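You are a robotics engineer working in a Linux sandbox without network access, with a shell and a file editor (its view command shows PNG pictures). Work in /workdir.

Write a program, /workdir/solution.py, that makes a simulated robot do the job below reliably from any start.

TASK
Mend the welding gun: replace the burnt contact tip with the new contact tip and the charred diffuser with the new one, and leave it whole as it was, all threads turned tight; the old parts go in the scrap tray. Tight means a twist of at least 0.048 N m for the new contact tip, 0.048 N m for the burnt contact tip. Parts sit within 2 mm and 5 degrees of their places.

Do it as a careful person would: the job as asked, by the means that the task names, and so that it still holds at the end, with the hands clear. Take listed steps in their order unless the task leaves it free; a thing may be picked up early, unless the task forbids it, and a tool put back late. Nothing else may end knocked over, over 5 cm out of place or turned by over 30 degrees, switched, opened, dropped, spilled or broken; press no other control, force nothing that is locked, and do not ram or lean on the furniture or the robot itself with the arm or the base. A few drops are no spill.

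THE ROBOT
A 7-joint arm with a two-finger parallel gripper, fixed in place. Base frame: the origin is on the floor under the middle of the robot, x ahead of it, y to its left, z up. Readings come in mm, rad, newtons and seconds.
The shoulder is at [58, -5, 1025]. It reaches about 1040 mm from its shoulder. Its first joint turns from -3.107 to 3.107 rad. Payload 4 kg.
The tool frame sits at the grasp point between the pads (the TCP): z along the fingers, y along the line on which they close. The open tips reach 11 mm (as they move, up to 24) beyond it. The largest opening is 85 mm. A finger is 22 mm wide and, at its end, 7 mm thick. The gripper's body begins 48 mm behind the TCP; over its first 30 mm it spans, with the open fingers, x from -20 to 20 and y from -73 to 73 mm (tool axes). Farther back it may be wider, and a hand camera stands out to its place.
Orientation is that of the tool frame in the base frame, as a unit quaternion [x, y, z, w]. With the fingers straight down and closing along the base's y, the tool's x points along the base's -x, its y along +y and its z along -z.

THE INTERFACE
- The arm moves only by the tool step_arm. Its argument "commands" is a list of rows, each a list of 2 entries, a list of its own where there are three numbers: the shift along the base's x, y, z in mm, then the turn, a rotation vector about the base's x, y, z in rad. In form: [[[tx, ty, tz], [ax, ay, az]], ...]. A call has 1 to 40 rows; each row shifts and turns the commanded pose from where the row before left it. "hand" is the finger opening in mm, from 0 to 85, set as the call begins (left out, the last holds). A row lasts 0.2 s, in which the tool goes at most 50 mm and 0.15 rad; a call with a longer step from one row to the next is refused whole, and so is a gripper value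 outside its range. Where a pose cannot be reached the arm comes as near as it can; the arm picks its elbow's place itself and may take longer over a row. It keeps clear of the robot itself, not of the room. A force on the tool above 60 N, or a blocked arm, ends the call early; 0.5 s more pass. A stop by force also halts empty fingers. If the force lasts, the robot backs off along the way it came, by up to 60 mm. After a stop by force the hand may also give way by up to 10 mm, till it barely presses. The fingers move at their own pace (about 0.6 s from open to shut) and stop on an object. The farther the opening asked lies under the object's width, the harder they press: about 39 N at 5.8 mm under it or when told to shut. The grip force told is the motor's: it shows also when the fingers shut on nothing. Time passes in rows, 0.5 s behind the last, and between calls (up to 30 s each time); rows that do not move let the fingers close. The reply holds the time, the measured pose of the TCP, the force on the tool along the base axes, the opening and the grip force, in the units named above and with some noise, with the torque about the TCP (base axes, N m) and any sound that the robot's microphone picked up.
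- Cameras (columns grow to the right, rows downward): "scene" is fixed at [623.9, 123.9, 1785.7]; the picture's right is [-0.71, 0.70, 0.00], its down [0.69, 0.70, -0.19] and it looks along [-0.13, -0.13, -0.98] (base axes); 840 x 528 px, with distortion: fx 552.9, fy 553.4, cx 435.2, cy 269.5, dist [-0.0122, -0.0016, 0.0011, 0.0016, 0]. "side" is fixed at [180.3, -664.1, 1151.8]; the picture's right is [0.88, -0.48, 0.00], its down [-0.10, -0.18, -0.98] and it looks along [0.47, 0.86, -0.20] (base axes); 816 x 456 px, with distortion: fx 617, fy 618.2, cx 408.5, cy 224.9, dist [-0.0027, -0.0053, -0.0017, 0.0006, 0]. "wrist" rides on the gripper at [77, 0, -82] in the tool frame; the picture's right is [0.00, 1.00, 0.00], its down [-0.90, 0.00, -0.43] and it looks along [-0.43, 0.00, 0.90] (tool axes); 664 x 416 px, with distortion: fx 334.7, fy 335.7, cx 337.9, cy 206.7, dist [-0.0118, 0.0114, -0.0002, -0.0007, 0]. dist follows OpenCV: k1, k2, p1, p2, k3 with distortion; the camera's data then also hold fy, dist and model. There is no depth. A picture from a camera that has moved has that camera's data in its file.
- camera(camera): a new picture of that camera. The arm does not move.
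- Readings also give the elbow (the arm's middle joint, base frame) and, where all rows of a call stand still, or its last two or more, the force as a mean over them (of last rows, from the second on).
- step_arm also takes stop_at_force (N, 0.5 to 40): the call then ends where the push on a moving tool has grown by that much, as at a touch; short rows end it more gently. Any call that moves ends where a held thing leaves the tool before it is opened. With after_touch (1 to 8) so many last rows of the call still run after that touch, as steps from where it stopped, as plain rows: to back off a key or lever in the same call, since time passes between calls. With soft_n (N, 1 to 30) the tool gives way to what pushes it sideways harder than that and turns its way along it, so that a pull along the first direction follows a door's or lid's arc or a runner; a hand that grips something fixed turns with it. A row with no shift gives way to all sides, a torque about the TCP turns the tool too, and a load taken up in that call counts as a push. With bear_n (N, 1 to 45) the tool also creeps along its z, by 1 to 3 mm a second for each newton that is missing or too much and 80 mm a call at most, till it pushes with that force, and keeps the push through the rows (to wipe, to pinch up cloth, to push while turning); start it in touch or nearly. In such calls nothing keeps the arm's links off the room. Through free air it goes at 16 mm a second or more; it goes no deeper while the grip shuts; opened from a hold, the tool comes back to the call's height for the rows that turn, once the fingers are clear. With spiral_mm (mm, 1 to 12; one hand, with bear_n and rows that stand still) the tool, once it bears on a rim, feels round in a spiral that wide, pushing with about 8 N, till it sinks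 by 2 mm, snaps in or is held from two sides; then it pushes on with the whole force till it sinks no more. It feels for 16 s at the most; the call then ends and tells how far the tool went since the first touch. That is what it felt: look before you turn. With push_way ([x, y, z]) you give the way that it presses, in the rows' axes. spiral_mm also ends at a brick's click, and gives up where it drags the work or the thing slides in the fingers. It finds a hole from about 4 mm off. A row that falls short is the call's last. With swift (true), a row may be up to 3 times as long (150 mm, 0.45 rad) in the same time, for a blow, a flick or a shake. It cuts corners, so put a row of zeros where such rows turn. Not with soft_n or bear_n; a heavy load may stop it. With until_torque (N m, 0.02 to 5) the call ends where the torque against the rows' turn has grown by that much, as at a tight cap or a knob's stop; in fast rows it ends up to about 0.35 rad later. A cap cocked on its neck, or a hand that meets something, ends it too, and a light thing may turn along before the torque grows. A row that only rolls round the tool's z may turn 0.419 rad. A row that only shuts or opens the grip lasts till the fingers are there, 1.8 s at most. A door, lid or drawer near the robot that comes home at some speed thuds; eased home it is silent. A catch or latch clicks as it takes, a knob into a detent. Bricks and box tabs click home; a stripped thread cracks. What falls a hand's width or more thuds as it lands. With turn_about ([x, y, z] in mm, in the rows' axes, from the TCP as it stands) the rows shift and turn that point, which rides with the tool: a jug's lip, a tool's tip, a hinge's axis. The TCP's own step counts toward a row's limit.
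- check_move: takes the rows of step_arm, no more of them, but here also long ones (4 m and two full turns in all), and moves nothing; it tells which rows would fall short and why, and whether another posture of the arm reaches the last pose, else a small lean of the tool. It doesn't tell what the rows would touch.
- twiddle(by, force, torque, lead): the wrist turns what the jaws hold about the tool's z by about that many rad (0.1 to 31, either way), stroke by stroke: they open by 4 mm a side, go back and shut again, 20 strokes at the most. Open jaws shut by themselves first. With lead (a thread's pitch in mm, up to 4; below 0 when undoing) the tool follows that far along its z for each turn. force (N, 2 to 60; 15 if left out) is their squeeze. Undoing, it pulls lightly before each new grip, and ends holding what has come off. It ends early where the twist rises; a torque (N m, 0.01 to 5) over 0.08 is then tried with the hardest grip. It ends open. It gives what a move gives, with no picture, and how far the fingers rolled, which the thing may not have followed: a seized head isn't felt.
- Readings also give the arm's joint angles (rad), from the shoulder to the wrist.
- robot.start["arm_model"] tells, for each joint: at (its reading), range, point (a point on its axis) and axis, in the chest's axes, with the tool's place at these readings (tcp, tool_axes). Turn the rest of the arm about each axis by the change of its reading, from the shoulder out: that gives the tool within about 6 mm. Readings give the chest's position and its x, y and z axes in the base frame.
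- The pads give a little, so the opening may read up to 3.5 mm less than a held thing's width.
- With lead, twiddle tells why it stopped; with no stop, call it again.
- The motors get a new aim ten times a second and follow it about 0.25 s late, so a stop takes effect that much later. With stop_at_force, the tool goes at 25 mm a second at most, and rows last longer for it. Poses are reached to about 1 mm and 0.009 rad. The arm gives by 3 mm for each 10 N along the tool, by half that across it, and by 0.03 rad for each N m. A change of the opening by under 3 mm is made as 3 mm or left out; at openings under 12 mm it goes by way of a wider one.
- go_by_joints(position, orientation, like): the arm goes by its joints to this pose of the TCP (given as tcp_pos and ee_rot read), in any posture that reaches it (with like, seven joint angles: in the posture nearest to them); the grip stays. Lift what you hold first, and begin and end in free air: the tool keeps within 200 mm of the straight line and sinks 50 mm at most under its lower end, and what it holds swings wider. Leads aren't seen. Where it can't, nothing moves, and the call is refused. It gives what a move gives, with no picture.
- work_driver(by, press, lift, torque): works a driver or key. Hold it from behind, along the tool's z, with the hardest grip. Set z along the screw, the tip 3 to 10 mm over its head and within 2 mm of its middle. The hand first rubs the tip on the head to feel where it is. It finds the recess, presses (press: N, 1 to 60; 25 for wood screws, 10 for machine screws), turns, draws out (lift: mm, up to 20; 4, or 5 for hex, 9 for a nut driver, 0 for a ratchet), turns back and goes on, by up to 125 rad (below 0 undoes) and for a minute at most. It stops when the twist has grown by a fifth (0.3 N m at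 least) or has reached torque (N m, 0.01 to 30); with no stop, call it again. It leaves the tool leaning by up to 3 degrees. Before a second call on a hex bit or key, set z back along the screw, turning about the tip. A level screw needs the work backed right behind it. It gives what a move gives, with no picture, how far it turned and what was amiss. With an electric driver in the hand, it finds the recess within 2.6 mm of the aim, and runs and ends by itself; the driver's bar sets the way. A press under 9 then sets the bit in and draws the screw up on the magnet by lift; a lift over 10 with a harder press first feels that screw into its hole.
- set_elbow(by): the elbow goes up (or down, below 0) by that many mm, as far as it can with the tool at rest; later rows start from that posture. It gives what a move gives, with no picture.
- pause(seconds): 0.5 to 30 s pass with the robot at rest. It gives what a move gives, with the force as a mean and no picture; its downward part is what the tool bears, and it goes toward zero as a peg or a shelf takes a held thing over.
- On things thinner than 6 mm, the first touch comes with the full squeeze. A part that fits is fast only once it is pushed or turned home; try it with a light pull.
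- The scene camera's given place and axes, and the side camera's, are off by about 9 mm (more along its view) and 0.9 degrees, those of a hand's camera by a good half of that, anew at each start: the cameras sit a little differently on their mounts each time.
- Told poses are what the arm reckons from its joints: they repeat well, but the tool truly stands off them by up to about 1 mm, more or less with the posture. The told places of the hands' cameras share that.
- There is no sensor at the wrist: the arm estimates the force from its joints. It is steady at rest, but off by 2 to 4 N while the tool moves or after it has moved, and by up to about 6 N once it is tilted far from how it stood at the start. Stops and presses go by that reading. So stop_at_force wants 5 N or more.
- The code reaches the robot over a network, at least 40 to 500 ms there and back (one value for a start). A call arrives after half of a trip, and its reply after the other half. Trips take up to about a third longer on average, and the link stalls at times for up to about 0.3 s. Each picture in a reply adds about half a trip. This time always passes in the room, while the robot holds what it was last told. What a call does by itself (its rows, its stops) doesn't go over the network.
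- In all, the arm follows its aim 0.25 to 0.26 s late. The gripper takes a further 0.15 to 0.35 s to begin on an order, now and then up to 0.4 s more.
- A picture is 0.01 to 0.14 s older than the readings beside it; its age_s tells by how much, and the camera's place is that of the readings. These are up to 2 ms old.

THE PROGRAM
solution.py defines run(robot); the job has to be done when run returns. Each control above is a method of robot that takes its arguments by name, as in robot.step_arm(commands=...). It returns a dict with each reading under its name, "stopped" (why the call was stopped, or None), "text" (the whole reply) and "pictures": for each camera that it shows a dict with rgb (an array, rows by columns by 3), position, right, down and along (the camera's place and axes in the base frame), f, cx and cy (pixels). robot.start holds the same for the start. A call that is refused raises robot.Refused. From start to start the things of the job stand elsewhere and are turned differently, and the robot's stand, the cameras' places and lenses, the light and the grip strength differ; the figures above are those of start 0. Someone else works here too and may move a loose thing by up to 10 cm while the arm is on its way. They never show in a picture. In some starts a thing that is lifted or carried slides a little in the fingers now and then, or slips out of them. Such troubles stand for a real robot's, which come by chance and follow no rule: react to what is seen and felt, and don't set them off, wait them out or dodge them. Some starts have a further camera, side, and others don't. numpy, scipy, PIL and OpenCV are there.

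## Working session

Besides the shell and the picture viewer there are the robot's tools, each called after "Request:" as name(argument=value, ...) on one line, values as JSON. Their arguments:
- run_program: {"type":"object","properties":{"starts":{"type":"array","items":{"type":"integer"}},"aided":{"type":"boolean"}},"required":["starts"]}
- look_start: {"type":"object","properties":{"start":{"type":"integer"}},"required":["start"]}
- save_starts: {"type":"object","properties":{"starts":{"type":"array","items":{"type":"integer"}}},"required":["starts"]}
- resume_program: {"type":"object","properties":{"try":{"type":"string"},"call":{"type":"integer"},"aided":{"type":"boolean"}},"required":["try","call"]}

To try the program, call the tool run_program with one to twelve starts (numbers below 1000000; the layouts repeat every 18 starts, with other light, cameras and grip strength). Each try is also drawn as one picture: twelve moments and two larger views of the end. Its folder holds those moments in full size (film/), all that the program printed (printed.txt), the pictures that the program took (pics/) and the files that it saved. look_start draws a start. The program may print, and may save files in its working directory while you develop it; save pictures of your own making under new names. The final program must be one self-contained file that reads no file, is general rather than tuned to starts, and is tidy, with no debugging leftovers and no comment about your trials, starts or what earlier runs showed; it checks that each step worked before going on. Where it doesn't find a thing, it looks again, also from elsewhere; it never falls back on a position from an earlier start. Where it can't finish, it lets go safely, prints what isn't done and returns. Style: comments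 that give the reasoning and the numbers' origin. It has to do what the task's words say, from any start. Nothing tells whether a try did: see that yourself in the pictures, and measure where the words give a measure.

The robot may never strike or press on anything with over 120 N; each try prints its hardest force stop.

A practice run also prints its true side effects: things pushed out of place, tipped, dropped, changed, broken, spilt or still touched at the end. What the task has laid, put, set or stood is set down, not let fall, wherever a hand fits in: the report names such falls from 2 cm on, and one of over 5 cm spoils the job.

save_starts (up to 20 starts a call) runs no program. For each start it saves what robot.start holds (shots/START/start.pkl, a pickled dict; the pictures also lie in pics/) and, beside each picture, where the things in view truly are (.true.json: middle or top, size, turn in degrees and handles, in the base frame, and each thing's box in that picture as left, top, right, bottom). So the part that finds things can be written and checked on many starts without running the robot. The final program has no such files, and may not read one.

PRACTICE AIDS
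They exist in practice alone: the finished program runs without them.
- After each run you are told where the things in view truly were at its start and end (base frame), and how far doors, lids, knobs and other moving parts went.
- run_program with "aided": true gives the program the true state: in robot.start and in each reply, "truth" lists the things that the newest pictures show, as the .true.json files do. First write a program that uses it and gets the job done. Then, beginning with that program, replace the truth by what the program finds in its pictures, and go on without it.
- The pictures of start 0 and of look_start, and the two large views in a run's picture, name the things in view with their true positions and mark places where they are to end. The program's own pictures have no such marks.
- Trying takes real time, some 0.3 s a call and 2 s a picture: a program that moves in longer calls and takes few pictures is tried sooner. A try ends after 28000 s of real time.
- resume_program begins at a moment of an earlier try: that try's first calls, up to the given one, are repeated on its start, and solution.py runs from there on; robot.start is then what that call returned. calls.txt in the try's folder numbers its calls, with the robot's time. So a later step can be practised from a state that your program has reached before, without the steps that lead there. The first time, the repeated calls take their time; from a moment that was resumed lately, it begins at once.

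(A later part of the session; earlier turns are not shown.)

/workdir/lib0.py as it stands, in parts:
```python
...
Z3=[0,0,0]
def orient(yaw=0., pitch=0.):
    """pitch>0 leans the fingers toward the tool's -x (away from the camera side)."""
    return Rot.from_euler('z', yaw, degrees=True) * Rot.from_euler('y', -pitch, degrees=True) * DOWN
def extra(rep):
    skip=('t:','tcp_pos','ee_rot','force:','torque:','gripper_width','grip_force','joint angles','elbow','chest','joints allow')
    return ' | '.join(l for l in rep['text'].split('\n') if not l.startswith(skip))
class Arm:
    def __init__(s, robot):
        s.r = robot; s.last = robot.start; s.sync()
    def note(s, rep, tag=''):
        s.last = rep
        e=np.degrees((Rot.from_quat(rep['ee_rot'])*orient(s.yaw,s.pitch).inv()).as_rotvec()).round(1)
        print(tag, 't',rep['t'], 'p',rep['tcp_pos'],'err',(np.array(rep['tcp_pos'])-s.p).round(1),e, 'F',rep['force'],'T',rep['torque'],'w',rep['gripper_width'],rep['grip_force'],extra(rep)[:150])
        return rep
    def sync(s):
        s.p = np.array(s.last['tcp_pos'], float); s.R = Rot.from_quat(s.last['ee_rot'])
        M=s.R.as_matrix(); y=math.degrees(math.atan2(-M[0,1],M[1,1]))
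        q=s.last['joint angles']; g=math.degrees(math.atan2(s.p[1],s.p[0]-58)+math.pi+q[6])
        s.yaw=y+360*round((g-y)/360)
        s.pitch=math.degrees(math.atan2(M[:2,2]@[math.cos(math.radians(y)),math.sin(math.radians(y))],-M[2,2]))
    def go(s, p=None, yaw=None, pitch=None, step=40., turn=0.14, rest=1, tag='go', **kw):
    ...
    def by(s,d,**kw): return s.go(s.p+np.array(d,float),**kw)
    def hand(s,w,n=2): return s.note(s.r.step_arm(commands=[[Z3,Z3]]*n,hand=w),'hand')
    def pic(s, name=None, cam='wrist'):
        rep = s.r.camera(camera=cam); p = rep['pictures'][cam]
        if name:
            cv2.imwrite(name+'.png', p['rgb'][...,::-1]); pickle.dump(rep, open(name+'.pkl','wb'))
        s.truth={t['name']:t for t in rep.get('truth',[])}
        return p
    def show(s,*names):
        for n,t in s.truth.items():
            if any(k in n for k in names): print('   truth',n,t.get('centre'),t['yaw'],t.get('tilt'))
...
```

View /workdir/v/a.png

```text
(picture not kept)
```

```bash
cd /workdir; sed -i 's/a.go(\[\*P,960\],yaw,45)/a.go([*P,960],yaw+180,-45)/; s/a.go(\[\*P,940\],yaw,90)/a.go([*P,940],yaw+180,-90)/' e1.py; cat lib0.py e1.py > solution.py
```

```text
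(no output)
```

Request:
resume_program(try="006_start9", call=82, aided=true)

```text
start 9: the program ran to its end; ended at 444 s after 33 calls; force stops 0; side effects: none; picture: runs/008_start9/film.png
truly, at the start (base frame, mm): new diffuser middle [542.0, 8.0, 751.0], turned 83.0 degrees; new contact tip middle [603.0, -33.0, 746.0], turned -169.0 degrees; gas nozzle middle [630.0, 50.0, 874.0], turned -90.0 degrees; burnt contact tip middle [630.0, 50.0, 892.0], turned -90.0 degrees; scrap tray top [488.0, 306.0, 744.0], turned -107.0 degrees
truly, at the end (base frame, mm): new diffuser middle [630.0, 50.0, 869.0], turned 84.0 degrees; new contact tip middle [630.0, 50.0, 892.0], turned -117.0 degrees; gas nozzle middle [502.0, -199.0, 778.0], turned -90.0 degrees; burnt contact tip middle [487.0, 335.0, 750.0], turned 3.0 degrees; charred diffuser middle [488.0, 278.0, 755.0], turned -90.0 degrees; scrap tray top [488.0, 306.0, 744.0], turned -107.0 degrees; leaflet middle [881.0, -6.0, 873.0], turned -108.0 degrees; scrap tray middle [488.0, 306.0, 754.0], turned -107.0 degrees
 [621.8, 32.6, 960.3] err [ 0.1 -0.1  0.3] [-0.  -0.  -0.1] F [-0.5, -2.9, 0.1] T [0.34, 0.31, -0.09] w 12.0 38.2 
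[-0.784, 0.759, -0.756, 1.571, -0.379, 0.817, 1.602]
go t 298.2 p [621.9, 31.9, 940.3] err [ 0.2 -0.8  0.3] [ 0. -0.  0.] F [1.9, -2.2, -1.4] T [0.44, 0.56, 0.1] w 12.0 38.6 
[-1.117, 1.487, -1.138, 1.627, -0.567, 0.773, 2.224]
   truth new contact tip [631.0, 52.0, 935.0] -115.0 0
go t 300.7 p [621.5, 32.3, 908.8] err [-0.2 -0.4 -0.2] [ 0. -0.  0.] F [2.5, -2.3, 1.6] T [0.1, 0.64, 0.34] w 12.0 38.8 
   truth new contact tip [631.0, 52.0, 904.0] -115.0 0
spiral t 312.7 p [620.1, 30.1, 901.6] err [-1.6 -2.6 -7.4] [ 0.9 -0.4 -1.1] F [1.4, -3.3, 1.3] T [0.11, 0.52, 0.1] w 12.0 38.8 mean force: [2.14, -3.81, 8.24] | the tool went since the first touch: [-1.3, -2.1, -3.1] | stopped in row 5: it sank and bears again, or is held from
   truth new contact tip [630.0, 50.0, 897.0] -123.0 0
hand t 315.0 p [620.1, 30.1, 901.7] err [0.  0.  0.1] [ 0.  0. -0.] F [1.1, -3.2, 1.1] T [0.14, 0.51, 0.11] w 30.0 0.1 mean force: [1.14, -3.21, 1.21]
   truth new contact tip [630.0, 50.0, 897.0] -123.0 0
go t 317.7 p [603.0, -6.9, 902.0] err [-0.2 -0.7  0.4] [-0.1  0.1 -0. ] F [3.6, -2.8, 1.1] T [0.04, 0.59, 0.22] w 30.0 0.1 
   truth new contact tip [630.0, 50.0, 897.0] -123.0 0
go t 319.8 p [602.9, -7.0, 971.9] err [-0.3 -0.8  0.3] [-0.1  0.1  0.1] F [2.7, -3.7, -0.4] T [0.34, 0.52, 0.37] w 30.0 0.1 
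go t 324.1 p [629.8, 47.8, 970.7] err [ 0.5 -1.   0.7] [ 0.2 -0.2 -0.1] F [2.2, -0.6, 1.9] T [0.12, 0.17, -0.16] w 30.0 0.0 
go t 326.0 p [629.5, 48.0, 916.1] err [ 0.2 -0.8  0.1] [ 0.2 -0.2  0. ] F [1.4, 1.3, 2.9] T [-0.05, 0.19, -0.1] w 30.0 0.1 
   truth new contact tip [630.0, 50.0, 897.0] -123.0 0
twiddle t 390.2 p [629.4, 49.3, 914.1] err [ 0.1  0.5 -1.9] [  0.2   0.5 169.8] F [2.4, -0.1, -0.3] T [-0.1, 0.26, -0.3] w 18.7 0.2 mean force: [2.26, -0.17, -0.3] | fingers rolled: 15.882 | strokes: 6
mean force: [2.26, -0.17, -0.3] | fingers rolled: 15.882 | strokes: 6
   truth new contact tip [630.0, 50.0, 894.0] 46.0 0
twiddle t 443.6 p [629.6, 49.1, 912.0] err [ 0.3  0.3 -4. ] [  -0.5    0.  -113. ] F [4.7, -0.1, 0.0] T [0.01, 0.64, -0.05] w 18.7 0.0 mean force: [4.74, -0.14, 0.01] | fingers rolled: 8.587 | strokes: 5 | stopped: the twist at the wrist rose to the torque asked for
mean force: [4.74, -0.14, 0.01] | fingers rolled: 8.587 | strokes: 5 | stopped: the twist at the wrist rose to the torque asked for
   truth new contact tip [630.0, 50.0, 892.0] -117.0 0
```

```bash
cd /workdir; tail -2 runs/008_start9/calls.txt; cat > e1.py <<'EOF'
def run(robot):
    a=Arm(robot)
    for tq,f in [(0.07,30),(0.1,30),(0.15,30),(0.2,30),(0.3,30),(0.5,40),(1,60)]:
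        rep=robot.twiddle(by=3,force=f,lead=1.25,torque=tq); print(tq,rep['t'],rep['tcp_pos'],rep['torque'],extra(rep)); a.pic(); a.show('new cont')
EOF
cat lib0.py e1.py > solution.py
```

```text
114 443.6 s twiddle
115 443.9 s camera
```

Request:
resume_program(try="008_start9", call=115, aided=true)

```text
start 9: the program ran to its end; ended at 592 s after 14 calls; force stops 0; side effects: none; picture: runs/009_start9/film.png
truly, at the start (base frame, mm): new diffuser middle [542.0, 8.0, 751.0], turned 83.0 degrees; new contact tip middle [603.0, -33.0, 746.0], turned -169.0 degrees; gas nozzle middle [630.0, 50.0, 874.0], turned -90.0 degrees; burnt contact tip middle [630.0, 50.0, 892.0], turned -90.0 degrees; scrap tray top [488.0, 306.0, 744.0], turned -107.0 degrees
truly, at the end (base frame, mm): new diffuser middle [630.0, 50.0, 869.0], turned 84.0 degrees; new contact tip middle [630.0, 50.0, 892.0], turned -119.0 degrees; gas nozzle middle [502.0, -199.0, 778.0], turned -90.0 degrees; burnt contact tip middle [487.0, 335.0, 750.0], turned 3.0 degrees; charred diffuser middle [488.0, 278.0, 755.0], turned -90.0 degrees; scrap tray top [488.0, 306.0, 744.0], turned -107.0 degrees; leaflet middle [881.0, -6.0, 873.0], turned -108.0 degrees; scrap tray middle [488.0, 306.0, 754.0], turned -107.0 degrees
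0.07 455.9 [629.6, 48.8, 911.7] [0.2, -0.03, 0.01] mean force: [0.69, -0.84, 0.29] | fingers rolled: 0.035 | strokes: 2 | stopped: the twist at the wrist rose to the torque asked for
   truth new contact tip [630.0, 50.0, 892.0] -119.0 0
0.1 468.6 [629.8, 49.3, 911.8] [0.15, -0.03, -0.2] mean force: [0.83, -0.61, 1.22] | fingers rolled: 0.035 | strokes: 2 | stopped: the twist at the wrist rose to the torque asked for
   truth new contact tip [630.0, 50.0, 892.0] -120.0 0
0.15 481.2 [630.1, 49.4, 911.9] [-0.32, -0.11, 0.02] mean force: [0.14, 1.44, 2.07] | fingers rolled: 0.035 | strokes: 2 | stopped: the twist at the wrist rose to the torque asked for
   truth new contact tip [630.0, 50.0, 892.0] -119.0 0
0.2 507.8 [629.7, 48.7, 912.0] [-0.38, -0.13, -0.21] mean force: [0.57, 1.68, 0.75] | fingers rolled: 1.012 | strokes: 3 | stopped: the twist at the wrist rose to the torque asked for
   truth new contact tip [630.0, 50.0, 892.0] -121.0 0
0.3 538.3 [629.5, 49.2, 911.7] [0.01, 0.22, -0.1] mean force: [2.46, -0.4, 1.18] | fingers rolled: 2.286 | strokes: 4 | stopped: it turns too hard, or the strokes slip, at about 0.21 N m
   truth new contact tip [630.0, 50.0, 892.0] -121.0 0
0.5 564.7 [629.5, 49.1, 912.4] [0.21, -0.03, 0.03] mean force: [0.54, -0.44, 0.66] | fingers rolled: 1.745 | strokes: 4 | stopped: it turns too hard, or the strokes slip, at about 0.21 N m
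   truth new contact tip [630.0, 50.0, 892.0] -119.0 0
1 591.7 [629.3, 50.1, 912.6] [-0.28, 0.17, -0.16] mean force: [1.97, 1.4, 0.76] | fingers rolled: 1.745 | strokes: 4 | stopped: it turns too hard, or the strokes slip, at about 0.23 N m
   truth new contact tip [630.0, 50.0, 892.0] -119.0 0
```

```bash
cd /workdir; cat > e1.py <<'EOF'
def run(robot):
    a=Arm(robot)
    a.hand(45); a.by([0,0,60]); a.go([501.5,-199.8,972],180); a.go([501.5,-199.8,850]); a.go([501.5,-199.8,800],step=15); a.hand(15)
    a.go([501.5,-199.8,990]); a.pic('n0'); a.show('nozzle')
    a.go([629.4,48.8,990]); a.go([629.4,48.8,978]); a.pic('n1'); a.show('nozzle')
    a.go([629.4,48.8,880],step=4,stop_at_force=6,tag='down'); a.pic('n2'); a.show('nozzle')
    for i in range(9): a.by([0,0,-3],rest=2,tag='push'); 
    a.pic('n3'); a.show('nozzle')
    a.by([0,0,12]); a.hand(45); a.sync(); a.by([0,0,100]); a.pic(); a.show('nozzle','new')
    print(robot.check_move(commands=[[[300,0,0],Z3],[[0,0,-50],[0,0,1.]]]))
    print(robot.check_move(commands=[[[-30,0,0],Z3],[[0,0,-50],[0,0,1.]]]))
    c=robot.start['pictures'].get('side') or robot.camera(camera='side')['pictures']['side']
    P=c['position']+c['along']*520+c['down']*120; yaw=math.degrees(math.atan2(c['right'][1],c['right'][0]))%180
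    print(P,yaw)
    a.go([*P[:2],max(P[2],950)],yaw,hand=30); a.pic('h0','side')
    a.go(yaw=yaw+90); a.pic('h1','side')
EOF
cat lib0.py e1.py > solution.py
```

```text
(no output)
```

Request:
resume_program(try="008_start9", call=115, aided=true)

```text
start 9: the program ran to its end; ended at 500 s after 34 calls; force stops 0; side effects: none; picture: runs/010_start9/film.png
truly, at the start (base frame, mm): new diffuser middle [542.0, 8.0, 751.0], turned 83.0 degrees; new contact tip middle [603.0, -33.0, 746.0], turned -169.0 degrees; gas nozzle middle [630.0, 50.0, 874.0], turned -90.0 degrees; burnt contact tip middle [630.0, 50.0, 892.0], turned -90.0 degrees; scrap tray top [488.0, 306.0, 744.0], turned -107.0 degrees
truly, at the end (base frame, mm): new diffuser middle [630.0, 50.0, 869.0], turned 84.0 degrees; new contact tip middle [630.0, 50.0, 892.0], turned -117.0 degrees; gas nozzle middle [542.0, -135.0, 778.0], turned -76.0 degrees; burnt contact tip middle [487.0, 335.0, 750.0], turned 3.0 degrees; charred diffuser middle [488.0, 278.0, 755.0], turned -90.0 degrees; scrap tray top [488.0, 306.0, 744.0], turned -107.0 degrees
[858.0, 880.0]}, {'name': 'new contact tip', 'centre': [630.0, 50.0, 892.0], 'size': [12.0, 12.0, 36.0], 'yaw': -117.0, 'tilt': 0, 'foot_top_z': [874.0, 910.0]}, {'name': 'gas nozzle', 'centre': [542.0, -135.0, 778.0], 'size': [25.0, 25.0, 76.0], 'yaw': -76.0, 'tilt': 0, 'foot_top_z': [740.0, 816.0]}, {'name': 'burnt contact tip', 'centre': [487.0, 335.0, 750.0], 'size': [12.0, 12.0, 36.0], 'yaw': 3.0, 'tilt': 90, 'foot_top_z': [743.0, 757.0]}, {'name': 'charred diffuser', 'centre': [488.0, 278.0, 755.0], 'size': [19.0, 19.0, 22.0], 'yaw': -90.0, 'tilt': 0, 'foot_top_z': [744.0, 766.0]}, {'name': 'scrap tray',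 'top': [488.0, 306.0, 744.0], 'size': [140.0, 100.0], 'yaw': -107.0}, {'name': 'leaflet', 'centre': [881.0, -6.0, 873.0], 'size': [420.0, 193.0, 265.0], 'yaw': -108.0, 'tilt': 0, 'foot_top_z': [740.0, 1005.0]}, {'name': 'scrap tray', 'centre': [488.0, 306.0, 754.0], 'size': [150.0, 110.0, 28.0], 'yaw': -107.0, 'tilt': 0, 'foot_top_z': [740.0, 768.0]}], 'pictures': {}}
{'stopped': None, 'text': 'every row is in reach', 'every row is in reach': '', 'truth': [{'name': 'new diffuser', 'centre': [630.0, 50.0, 869.0], 'size': [19.0, 19.0, 22.0], 'yaw': 84.0, 'tilt': 0, 'foot_top_z': [858.0, 880.0]}, {'name': 'new contact tip', 'centre': [630.0, 50.0, 892.0], 'size': [12.0, 12.0, 36.0], 'yaw': -117.0, 'tilt': 0, 'foot_top_z': [874.0, 910.0]}, {'name': 'gas nozzle', 'centre': [542.0, -135.0, 778.0], 'size': [25.0, 25.0, 76.0], 'yaw': -76.0, 'tilt': 0, 'foot_top_z': [740.0, 816.0]}, {'name': 'burnt contact tip', 'centre': [487.0, 335.0, 750.0], 'size': [12.0, 12.0, 36.0], 'yaw': 3.0, 'tilt': 90, 'foot_top_z': [743.0, 757.0]}, {'name': 'charred diffuser', 'centre': [488.0, 278.0, 755.0], 'size': [19.0, 19.0, 22.0], 'yaw': -90.0, 'tilt': 0, 'foot_top_z': [744.0, 766.0]}, {'name': 'scrap tray', 'top': [488.0, 306.0, 744.0], 'size': [140.0, 100.0], 'yaw': -107.0}, {'name': 'leaflet', 'centre': [881.0, -6.0, 873.0], 'size': [420.0, 193.0, 265.0], 'yaw': -108.0, 'tilt': 0, 'foot_top_z': [740.0, 1005.0]}, {'name': 'scrap tray', 'centre': [488.0, 306.0, 754.0], 'size': [150.0, 110.0, 28.0], 'yaw': -107.0, 'tilt': 0, 'foot_top_z': [740.0, 768.0]}], 'pictures': {}}
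[ 284.148 -169.728  913.424] 142.63962322364176
go t 495.1 p [282.1, -169.3, 935.7] err [ -2.    0.4 -14.3] [ 0.2  0.5 -0.1] F [-0.1, 0.7, 1.4] T [-0.16, -0.15, 0.06] w 29.5 0.1 
go t 499.2 p [282.6, -169.2, 935.6] err [ -1.5   0.5 -14.4] [-0.5  0.5 -0.2] F [0.9, 0.2, 2.5] T [-0.05, 0.15, -0.24] w 29.5 0.0
```

```bash
cd /workdir; R=runs/010_start9; grep -E "^(go|hand)|truth gas" $R/printed.txt | head -8 | cut -c1-60; grep "^{'stopped" $R/printed.txt | cut -c1-600 | sed "s/'truth.*//"; cat > hg.py <<'EOF'
import pickle,cv2,numpy as np
from scipy.spatial.transform import Rotation as Rot
out=[]
for n,ax in (('h0',1),('h1',0)):
    r=pickle.load(open(f'runs/010_start9/{n}.pkl','rb')); c=r['pictures']['side']
    R=Rot.from_quat(r['ee_rot']).as_matrix(); p=np.array(r['tcp_pos'])
    u,w=np.meshgrid(np.arange(-150,150,.5),np.arange(-260,50,.5))
    P=p+u[...,None]*R[:,ax]+w[...,None]*R[:,2]-c['position']
    z=P@c['along']; X=(P@c['right'])/z*c['f']+c['cx']; Y=(P@c['down'])/z*c['fy']+c['cy']
    im=cv2.remap(c['rgb'][...,::-1].copy(),X.astype('f4'),Y.astype('f4'),1)
    im=(255*(im/255.)**.6).astype('u1')
    for k in range(-150,151,25): cv2.line(im,(2*(k+150),0),(2*(k+150),8),(0,255,255)); cv2.putText(im,str(k),(2*(k+150)-10,20),0,.35,(0,255,255))
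    for k in range(-250,50,25):
        cv2.putText(im,str(k),(0,2*(k+260)+3),0,.35,(0,255,255))
        for j in range(-125,126,25): cv2.circle(im,(2*(j+150),2*(k+260)),1,(0,0,255),-1)
    out.append(im)
cv2.imwrite('v/a.png',np.hstack(out))
EOF
python3 hg.py
```

```text
hand t 445.8 p [629.7, 49.0, 911.9] err [0. 0. 0.] [ 0.1  0.
go t 447.3 p [629.5, 49.2, 971.8] err [-0.2  0.2 -0.1] [-0.1
go t 451.4 p [501.7, -200.3, 971.8] err [ 0.2 -0.5 -0.2] [-0
go t 453.3 p [502.2, -199.3, 849.9] err [ 0.7  0.5 -0.1] [-0
go t 455.1 p [502.3, -200.0, 799.5] err [ 0.8 -0.2 -0.5] [-0
hand t 457.0 p [502.3, -199.9, 800.0] err [ 0.8 -0.1  0. ] [
go t 459.1 p [501.8, -199.5, 990.0] err [0.3 0.3 0. ] [-0.  
   truth gas nozzle [501.0, -199.0, 968.0] -90.0 1
{'stopped': None, 'text': 'would fall short: row 1, 2 (row 1: joint 4 at its end (1 is at the shoulder); short by 187.0 mm and 0.0 rad; no clear posture reaches the last pose from here)', 'would fall short': 'row 1, 2 (row 1: joint 4 at its end (1 is at the shoulder); short by 187.0 mm and 0.0 rad; no clear posture reaches the last pose from here)', 
{'stopped': None, 'text': 'every row is in reach', 'every row is in reach': '', Traceback (most recent call last):
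  File "/workdir/hg.py", line 6, in <module>
    R=Rot.from_quat(r['ee_rot']).as_matrix(); p=np.array(r['tcp_pos'])
                    ~^^^^^^^^^^
KeyError: 'ee_rot'
```

View /workdir/v/a.png

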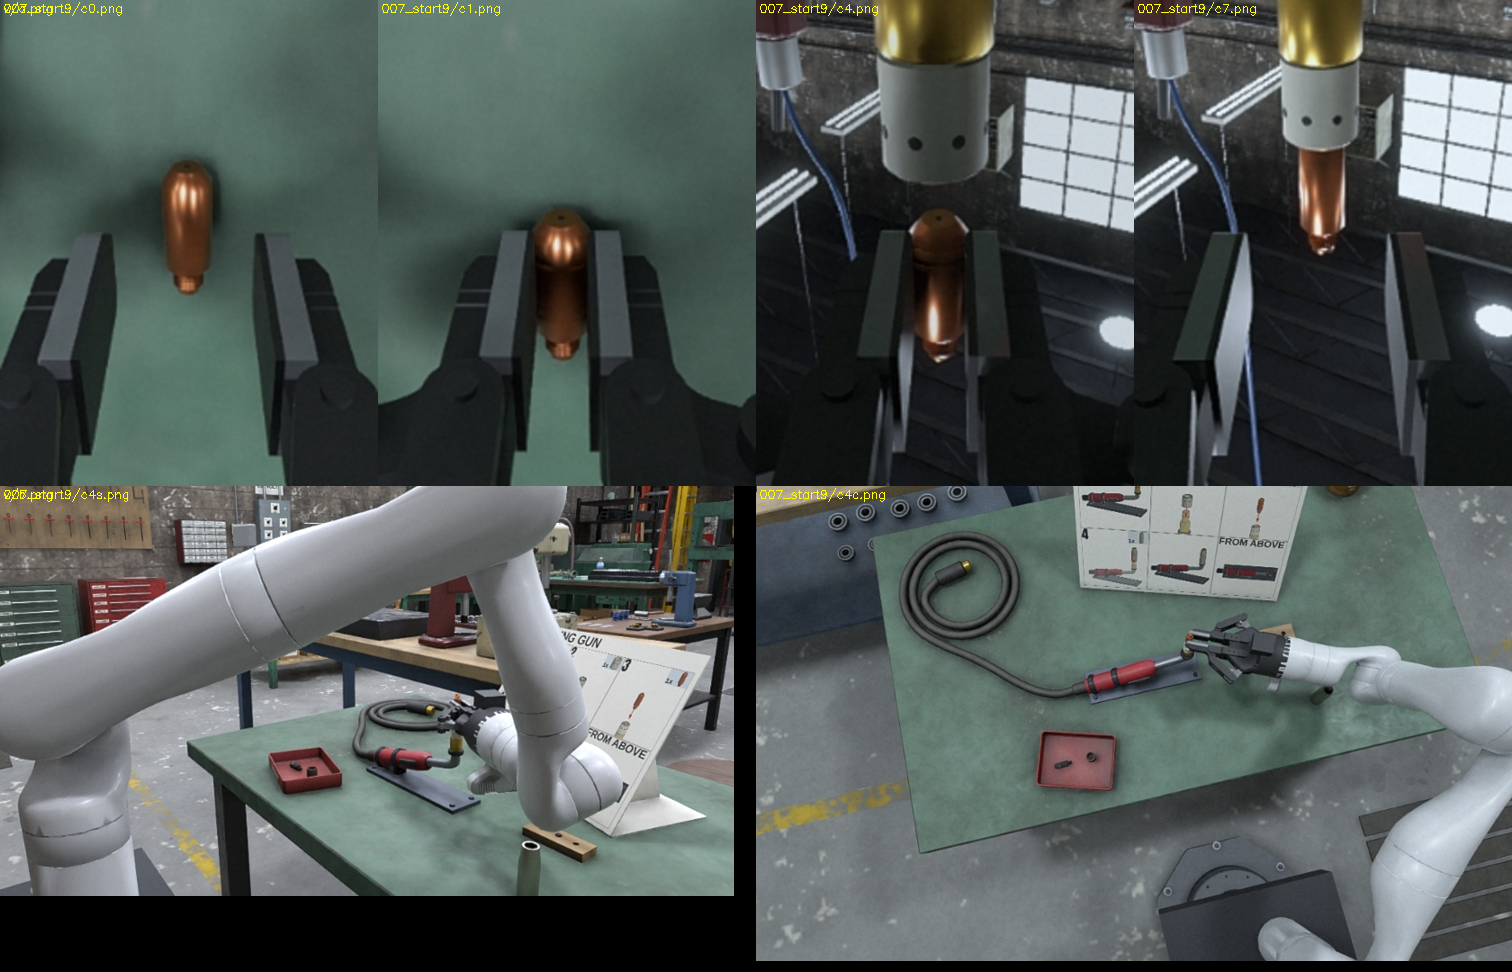

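```bash
cd /workdir; R=runs/010_start9; sed -n 7,16p $R/printed.txt | sed -e 's/ err.* F / F /' -e 's/ T \[[^]]*\]//' | cut -c1-330; python3 -c "
import pickle; r=pickle.load(open('$R/h0.pkl','rb')); print(r.keys(), r['text'])"; sed -i "s/R=Rot.from_quat(r\['ee_rot'\]).as_matrix(); p=np.array(r\['tcp_pos'\])/R=(Rot.from_euler('z',142.6+90*(n=='h1'),degrees=True)*Rot.from_quat([0,1,0,0])).as_matrix(); p=np.array([282.3,-169.3,935.7])/" hg.py; python3 hg.py
```

```text
go t 459.1 p [501.8, -199.5, 990.0] F [1.4, -1.0, -0.6] w 25.2 39.1 
   truth gas nozzle [501.0, -199.0, 968.0] -90.0 1
go t 461.3 p [571.3, -67.7, 989.4] F [0.9, -0.9, 0.7] w 14.9 0.1 heard: thud | stopped in row 4: the held thing left the tool; the commanded pose is now the measured one
go t 463.4 p [629.5, 49.3, 978.3] F [0.3, -2.0, 2.0] w 14.9 0.1 
   truth gas nozzle [542.0, -135.0, 778.0] -76.0 0
down t 469.2 p [629.6, 48.7, 904.2] F [1.2, 1.1, 2.9] w 14.9 0.0 stopped in row 22: the force on the tool changed by as much as was asked; the commanded pose now lies on the row's line, as far along as the tool got
   truth gas nozzle [542.0, -135.0, 778.0] -76.0 0
push t 471.3 p [629.8, 48.8, 904.1] F [0.8, 0.3, 6.8] w 14.9 0.0 mean force: [0.77, 0.32, 6.87]
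push t 472.8 p [629.8, 48.8, 904.0] F [-1.0, 0.1, 11.3] w 14.9 0.1 mean force: [-0.97, 0.14, 11.4]
push t 474.2 p [629.8, 48.8, 903.9] F [-2.4, 0.0, 15.9] w 14.9 0.4 mean force: [-2.49, 0.0, 15.91]
dict_keys(['stopped', 'text', 'taken', 'truth', 'pictures']) taken
```

View /workdir/v/a.png

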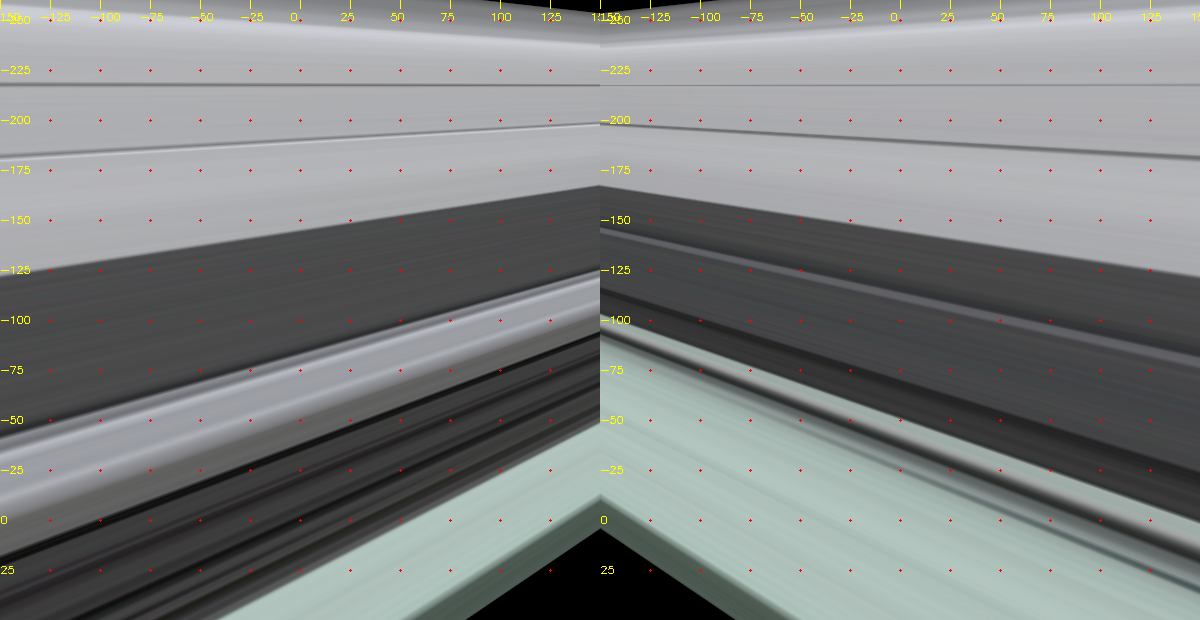

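```bash
cd /workdir; sed -i "s/(('h0',1),('h1',0))/(('h0',0),('h1',1))/" hg.py; python3 hg.py
```

```text
(no output)
```

View /workdir/v/a.png

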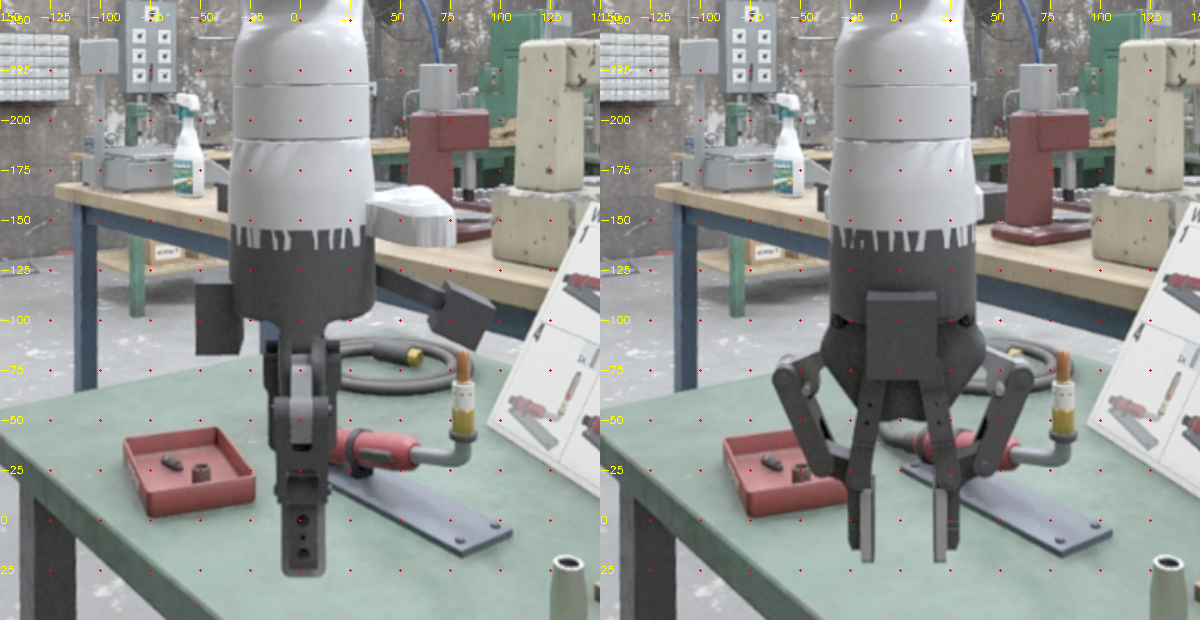

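```bash
cd /workdir; sed -i 's/^        print(tag, /        if s.verbose: print(tag, /; s/^class Arm:/class Arm:\n    verbose=True/' lib0.py; cat > e2.py <<'EOF'
def run(robot):
    a=Arm(robot); a.verbose=False
    D={'start':{k:v for k,v in robot.start.items()},'views':[]}; T={}
    def pic(tag):
        p=a.pic(); T.update(a.truth); D['views'].append((tag,p,a.last['tcp_pos'],a.last['ee_rot'],a.last['joint angles']))
        if 'reach' in a.last['text']: print(tag,extra(a.last)[:120])
    scan=[((500,-120),90,-20),((500,100),90,0),((560,-60),180,-20),((540,240),180,-30),((480,330),270,-20),((500,100),270,0)]
    if a.yaw>180: scan.reverse()
    for xy,y,p in scan: a.go([*xy,1090],y,p); pic('scan')
    N=np.array(T['gas nozzle']['centre'])
    a.go([N[0],N[1],1000],a.yaw,0)
    for y in ([270,180,90] if a.yaw>180 else [90,180,270]):
        a.go([N[0],N[1],965],y,0); pic('noz')
    for n in ('new contact tip','new diffuser'):
        c=T[n]['centre']
        a.go([c[0],c[1],965],180,0); pic(n)
    D['truth']=T
    pickle.dump(D,open('data.pkl','wb'))
EOF
cat lib0.py e2.py > solution.py
```

```text
(no output)
```

Request:
run_program(starts=[18,19,20,21,22,23,24,25,26], aided=true)

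```text
start 18: the program ran to its end; ended at 38 s after 23 calls; force stops 0; side effects: none; picture: runs/011_start18/film.png
truly, at the start (base frame, mm): new diffuser middle [745.0, 43.0, 751.0], turned 163.0 degrees; new contact tip middle [564.0, 83.0, 746.0], turned -168.0 degrees; gas nozzle middle [680.0, 100.0, 874.0], turned -90.0 degrees; burnt contact tip middle [680.0, 100.0, 892.0], turned -90.0 degrees; scrap tray top [536.0, 230.0, 744.0], turned -111.0 degrees
truly, at the end (base frame, mm): new diffuser middle [745.0, 43.0, 751.0], turned 163.0 degrees; new contact tip middle [564.0, 83.0, 746.0], turned -168.0 degrees; gas nozzle middle [680.0, 100.0, 874.0], turned -90.0 degrees; burnt contact tip middle [680.0, 100.0, 892.0], turned -90.0 degrees; scrap tray top [536.0, 230.0, 744.0], turned -111.0 degrees; leaflet middle [908.0, -5.0, 873.0], turned -90.0 degrees; scrap tray middle [536.0, 230.0, 754.0], turned -111.0 degrees

start 19: the program ran to its end; ended at 32 s after 23 calls; force stops 0; side effects: none; picture: runs/011_start19/film.png
truly, at the start (base frame, mm): new diffuser middle [469.0, 187.0, 751.0], turned -17.0 degrees; new contact tip middle [563.0, -20.0, 746.0], turned 77.0 degrees; gas nozzle middle [630.0, 150.0, 874.0], turned -90.0 degrees; burnt contact tip middle [630.0, 150.0, 892.0], turned -90.0 degrees; scrap tray top [473.0, 341.0, 744.0], turned -82.0 degrees; scrap tray middle [473.0, 341.0, 754.0], turned -82.0 degrees
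truly, at the end (base frame, mm): new diffuser middle [469.0, 187.0, 751.0], turned -17.0 degrees; new contact tip middle [563.0, -20.0, 746.0], turned 77.0 degrees; gas nozzle middle [630.0, 150.0, 874.0], turned -90.0 degrees; burnt contact tip middle [630.0, 150.0, 892.0], turned -90.0 degrees; scrap tray top [473.0, 341.0, 744.0], turned -82.0 degrees; scrap tray middle [473.0, 341.0, 754.0], turned -82.0 degrees; leaflet middle [899.0, 175.0, 873.0], turned -90.0 degrees

start 20: the program ran to its end; ended at 35 s after 23 calls; force stops 0; side effects: none; picture: runs/011_start20/film.png
truly, at the start (base frame, mm): new diffuser middle [578.0, 32.0, 751.0], turned -156.0 degrees; new contact tip middle [424.0, 119.0, 746.0], turned -176.0 degrees; gas nozzle middle [530.0, 100.0, 874.0], turned -90.0 degrees; burnt contact tip middle [530.0, 100.0, 892.0], turned -90.0 degrees; scrap tray top [391.0, 339.0, 744.0], turned -80.0 degrees
truly, at the end (base frame, mm): new diffuser middle [578.0, 32.0, 751.0], turned -156.0 degrees; new contact tip middle [424.0, 119.0, 746.0], turned -176.0 degrees; gas nozzle middle [530.0, 100.0, 874.0], turned -90.0 degrees; burnt contact tip middle [530.0, 100.0, 892.0], turned -90.0 degrees; scrap tray top [391.0, 339.0, 744.0], turned -80.0 degrees; leaflet middle [798.0, 165.0, 873.0], turned -96.0 degrees; scrap tray middle [391.0, 339.0, 754.0], turned -80.0 degrees

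start 21: the program ran to its end; ended at 35 s after 23 calls; force stops 0; side effects: none; picture: runs/011_start21/film.png
truly, at the start (base frame, mm): new diffuser middle [618.0, -77.0, 751.0], turned -88.0 degrees; new contact tip middle [545.0, -10.0, 746.0], turned -74.0 degrees; gas nozzle middle [680.0, 200.0, 874.0], turned -90.0 degrees; burnt contact tip middle [680.0, 200.0, 892.0], turned -90.0 degrees; scrap tray top [564.0, 454.0, 744.0], turned -118.0 degrees
truly, at the end (base frame, mm): new diffuser middle [618.0, -77.0, 751.0], turned -88.0 degrees; new contact tip middle [545.0, -10.0, 746.0], turned -74.0 degrees; gas nozzle middle [680.0, 200.0, 874.0], turned -90.0 degrees; burnt contact tip middle [680.0, 200.0, 892.0], turned -90.0 degrees; scrap tray top [564.0, 454.0, 744.0], turned -118.0 degrees; leaflet middle [888.0, 172.0, 873.0], turned -81.0 degrees

start 22: the program ran to its end; ended at 39 s after 23 calls; force stops 0; side effects: none; picture: runs/011_start22/film.png
truly, at the start (base frame, mm): new diffuser middle [585.0, 191.0, 751.0], turned -30.0 degrees; new contact tip middle [722.0, 109.0, 746.0], turned -97.0 degrees; gas nozzle middle [680.0, 200.0, 874.0], turned -90.0 degrees; burnt contact tip middle [680.0, 200.0, 892.0], turned -90.0 degrees; charred diffuser middle [680.0, 200.0, 869.0], turned -90.0 degrees; scrap tray top [549.0, 457.0, 744.0], turned -70.0 degrees; scrap tray middle [549.0, 457.0, 754.0], turned -70.0 degrees
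truly, at the end (base frame, mm): new diffuser middle [585.0, 191.0, 751.0], turned -30.0 degrees; new contact tip middle [722.0, 109.0, 746.0], turned -97.0 degrees; gas nozzle middle [680.0, 200.0, 874.0], turned -90.0 degrees; burnt contact tip middle [680.0, 200.0, 892.0], turned -90.0 degrees; charred diffuser middle [680.0, 200.0, 869.0], turned -90.0 degrees; scrap tray top [549.0, 457.0, 744.0], turned -70.0 degrees; scrap tray middle [549.0, 457.0, 754.0], turned -70.0 degrees; leaflet middle [922.0, 141.0, 873.0], turned -72.0 degrees

start 23: the program ran to its end; ended at 38 s after 23 calls; force stops 0; side effects: none; picture: runs/011_start23/film.png
truly, at the start (base frame, mm): new diffuser middle [588.0, 121.0, 751.0], turned -69.0 degrees; new contact tip middle [559.0, 261.0, 746.0], turned 158.0 degrees; gas nozzle middle [630.0, 200.0, 874.0], turned -90.0 degrees; burnt contact tip middle [630.0, 200.0, 892.0], turned -90.0 degrees; scrap tray top [481.0, 454.0, 744.0], turned -94.0 degrees; scrap tray middle [481.0, 454.0, 754.0], turned -94.0 degrees
truly, at the end (base frame, mm): new diffuser middle [588.0, 121.0, 751.0], turned -69.0 degrees; new contact tip middle [559.0, 261.0, 746.0], turned 158.0 degrees; gas nozzle middle [630.0, 200.0, 874.0], turned -90.0 degrees; burnt contact tip middle [630.0, 200.0, 892.0], turned -90.0 degrees; scrap tray top [481.0, 454.0, 744.0], turned -94.0 degrees; leaflet middle [901.0, 236.0, 873.0], turned -85.0 degrees; scrap tray middle [481.0, 454.0, 754.0], turned -94.0 degrees

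start 24: the program ran to its end; ended at 34 s after 23 calls; force stops 0; side effects: none; picture: runs/011_start24/film.png
truly, at the start (base frame, mm): new diffuser middle [640.0, -186.0, 751.0], turned 20.0 degrees; new contact tip middle [678.0, -111.0, 746.0], turned -70.0 degrees; gas nozzle middle [580.0, 50.0, 874.0], turned -90.0 degrees; burnt contact tip middle [580.0, 50.0, 892.0], turned -90.0 degrees; scrap tray top [446.0, 172.0, 744.0], turned -70.0 degrees
truly, at the end (base frame, mm): new diffuser middle [640.0, -186.0, 751.0], turned 20.0 degrees; new contact tip middle [678.0, -111.0, 746.0], turned -70.0 degrees; gas nozzle middle [580.0, 50.0, 874.0], turned -90.0 degrees; burnt contact tip middle [580.0, 50.0, 892.0], turned -90.0 degrees; scrap tray top [446.0, 172.0, 744.0], turned -70.0 degrees; leaflet middle [857.0, 76.0, 873.0], turned -97.0 degrees; nozzle gel tin middle [920.0, -400.0, 775.0], turned -90.0 degrees

start 25: the program ran to its end; ended at 31 s after 23 calls; force stops 0; side effects: none; picture: runs/011_start25/film.png
truly, at the start (base frame, mm): new diffuser middle [604.0, 110.0, 751.0], turned -149.0 degrees; new contact tip middle [669.0, 8.0, 746.0], turned 93.0 degrees; gas nozzle middle [530.0, 50.0, 874.0], turned -90.0 degrees; burnt contact tip middle [530.0, 50.0, 892.0], turned -90.0 degrees; scrap tray top [388.0, 257.0, 744.0], turned -102.0 degrees
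truly, at the end (base frame, mm): new diffuser middle [604.0, 110.0, 751.0], turned -149.0 degrees; new contact tip middle [669.0, 8.0, 746.0], turned 93.0 degrees; gas nozzle middle [530.0, 50.0, 874.0], turned -90.0 degrees; burnt contact tip middle [530.0, 50.0, 892.0], turned -90.0 degrees; scrap tray top [388.0, 257.0, 744.0], turned -102.0 degrees; leaflet middle [861.0, 99.0, 873.0], turned -90.0 degrees; scrap tray middle [388.0, 257.0, 754.0], turned -102.0 degrees

start 26: the program ran to its end; ended at 40 s after 23 calls; force stops 0; side effects: none; picture: runs/011_start26/film.png
truly, at the start (base frame, mm): new diffuser middle [566.0, 145.0, 751.0], turned 140.0 degrees; new contact tip middle [495.0, 184.0, 746.0], turned 39.0 degrees; gas nozzle middle [580.0, 250.0, 874.0], turned -90.0 degrees; burnt contact tip middle [580.0, 250.0, 892.0], turned -90.0 degrees; scrap tray top [450.0, 336.0, 744.0], turned -77.0 degrees; scrap tray middle [450.0, 336.0, 754.0], turned -77.0 degrees
truly, at the end (base frame, mm): new diffuser middle [566.0, 145.0, 751.0], turned 140.0 degrees; new contact tip middle [495.0, 184.0, 746.0], turned 39.0 degrees; gas nozzle middle [580.0, 250.0, 874.0], turned -90.0 degrees; burnt contact tip middle [580.0, 250.0, 892.0], turned -90.0 degrees; scrap tray top [450.0, 336.0, 744.0], turned -77.0 degrees; leaflet middle [801.0, 191.0, 873.0], turned -80.0 degrees; scrap tray middle [450.0, 336.0, 754.0], turned -77.0 degrees
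```

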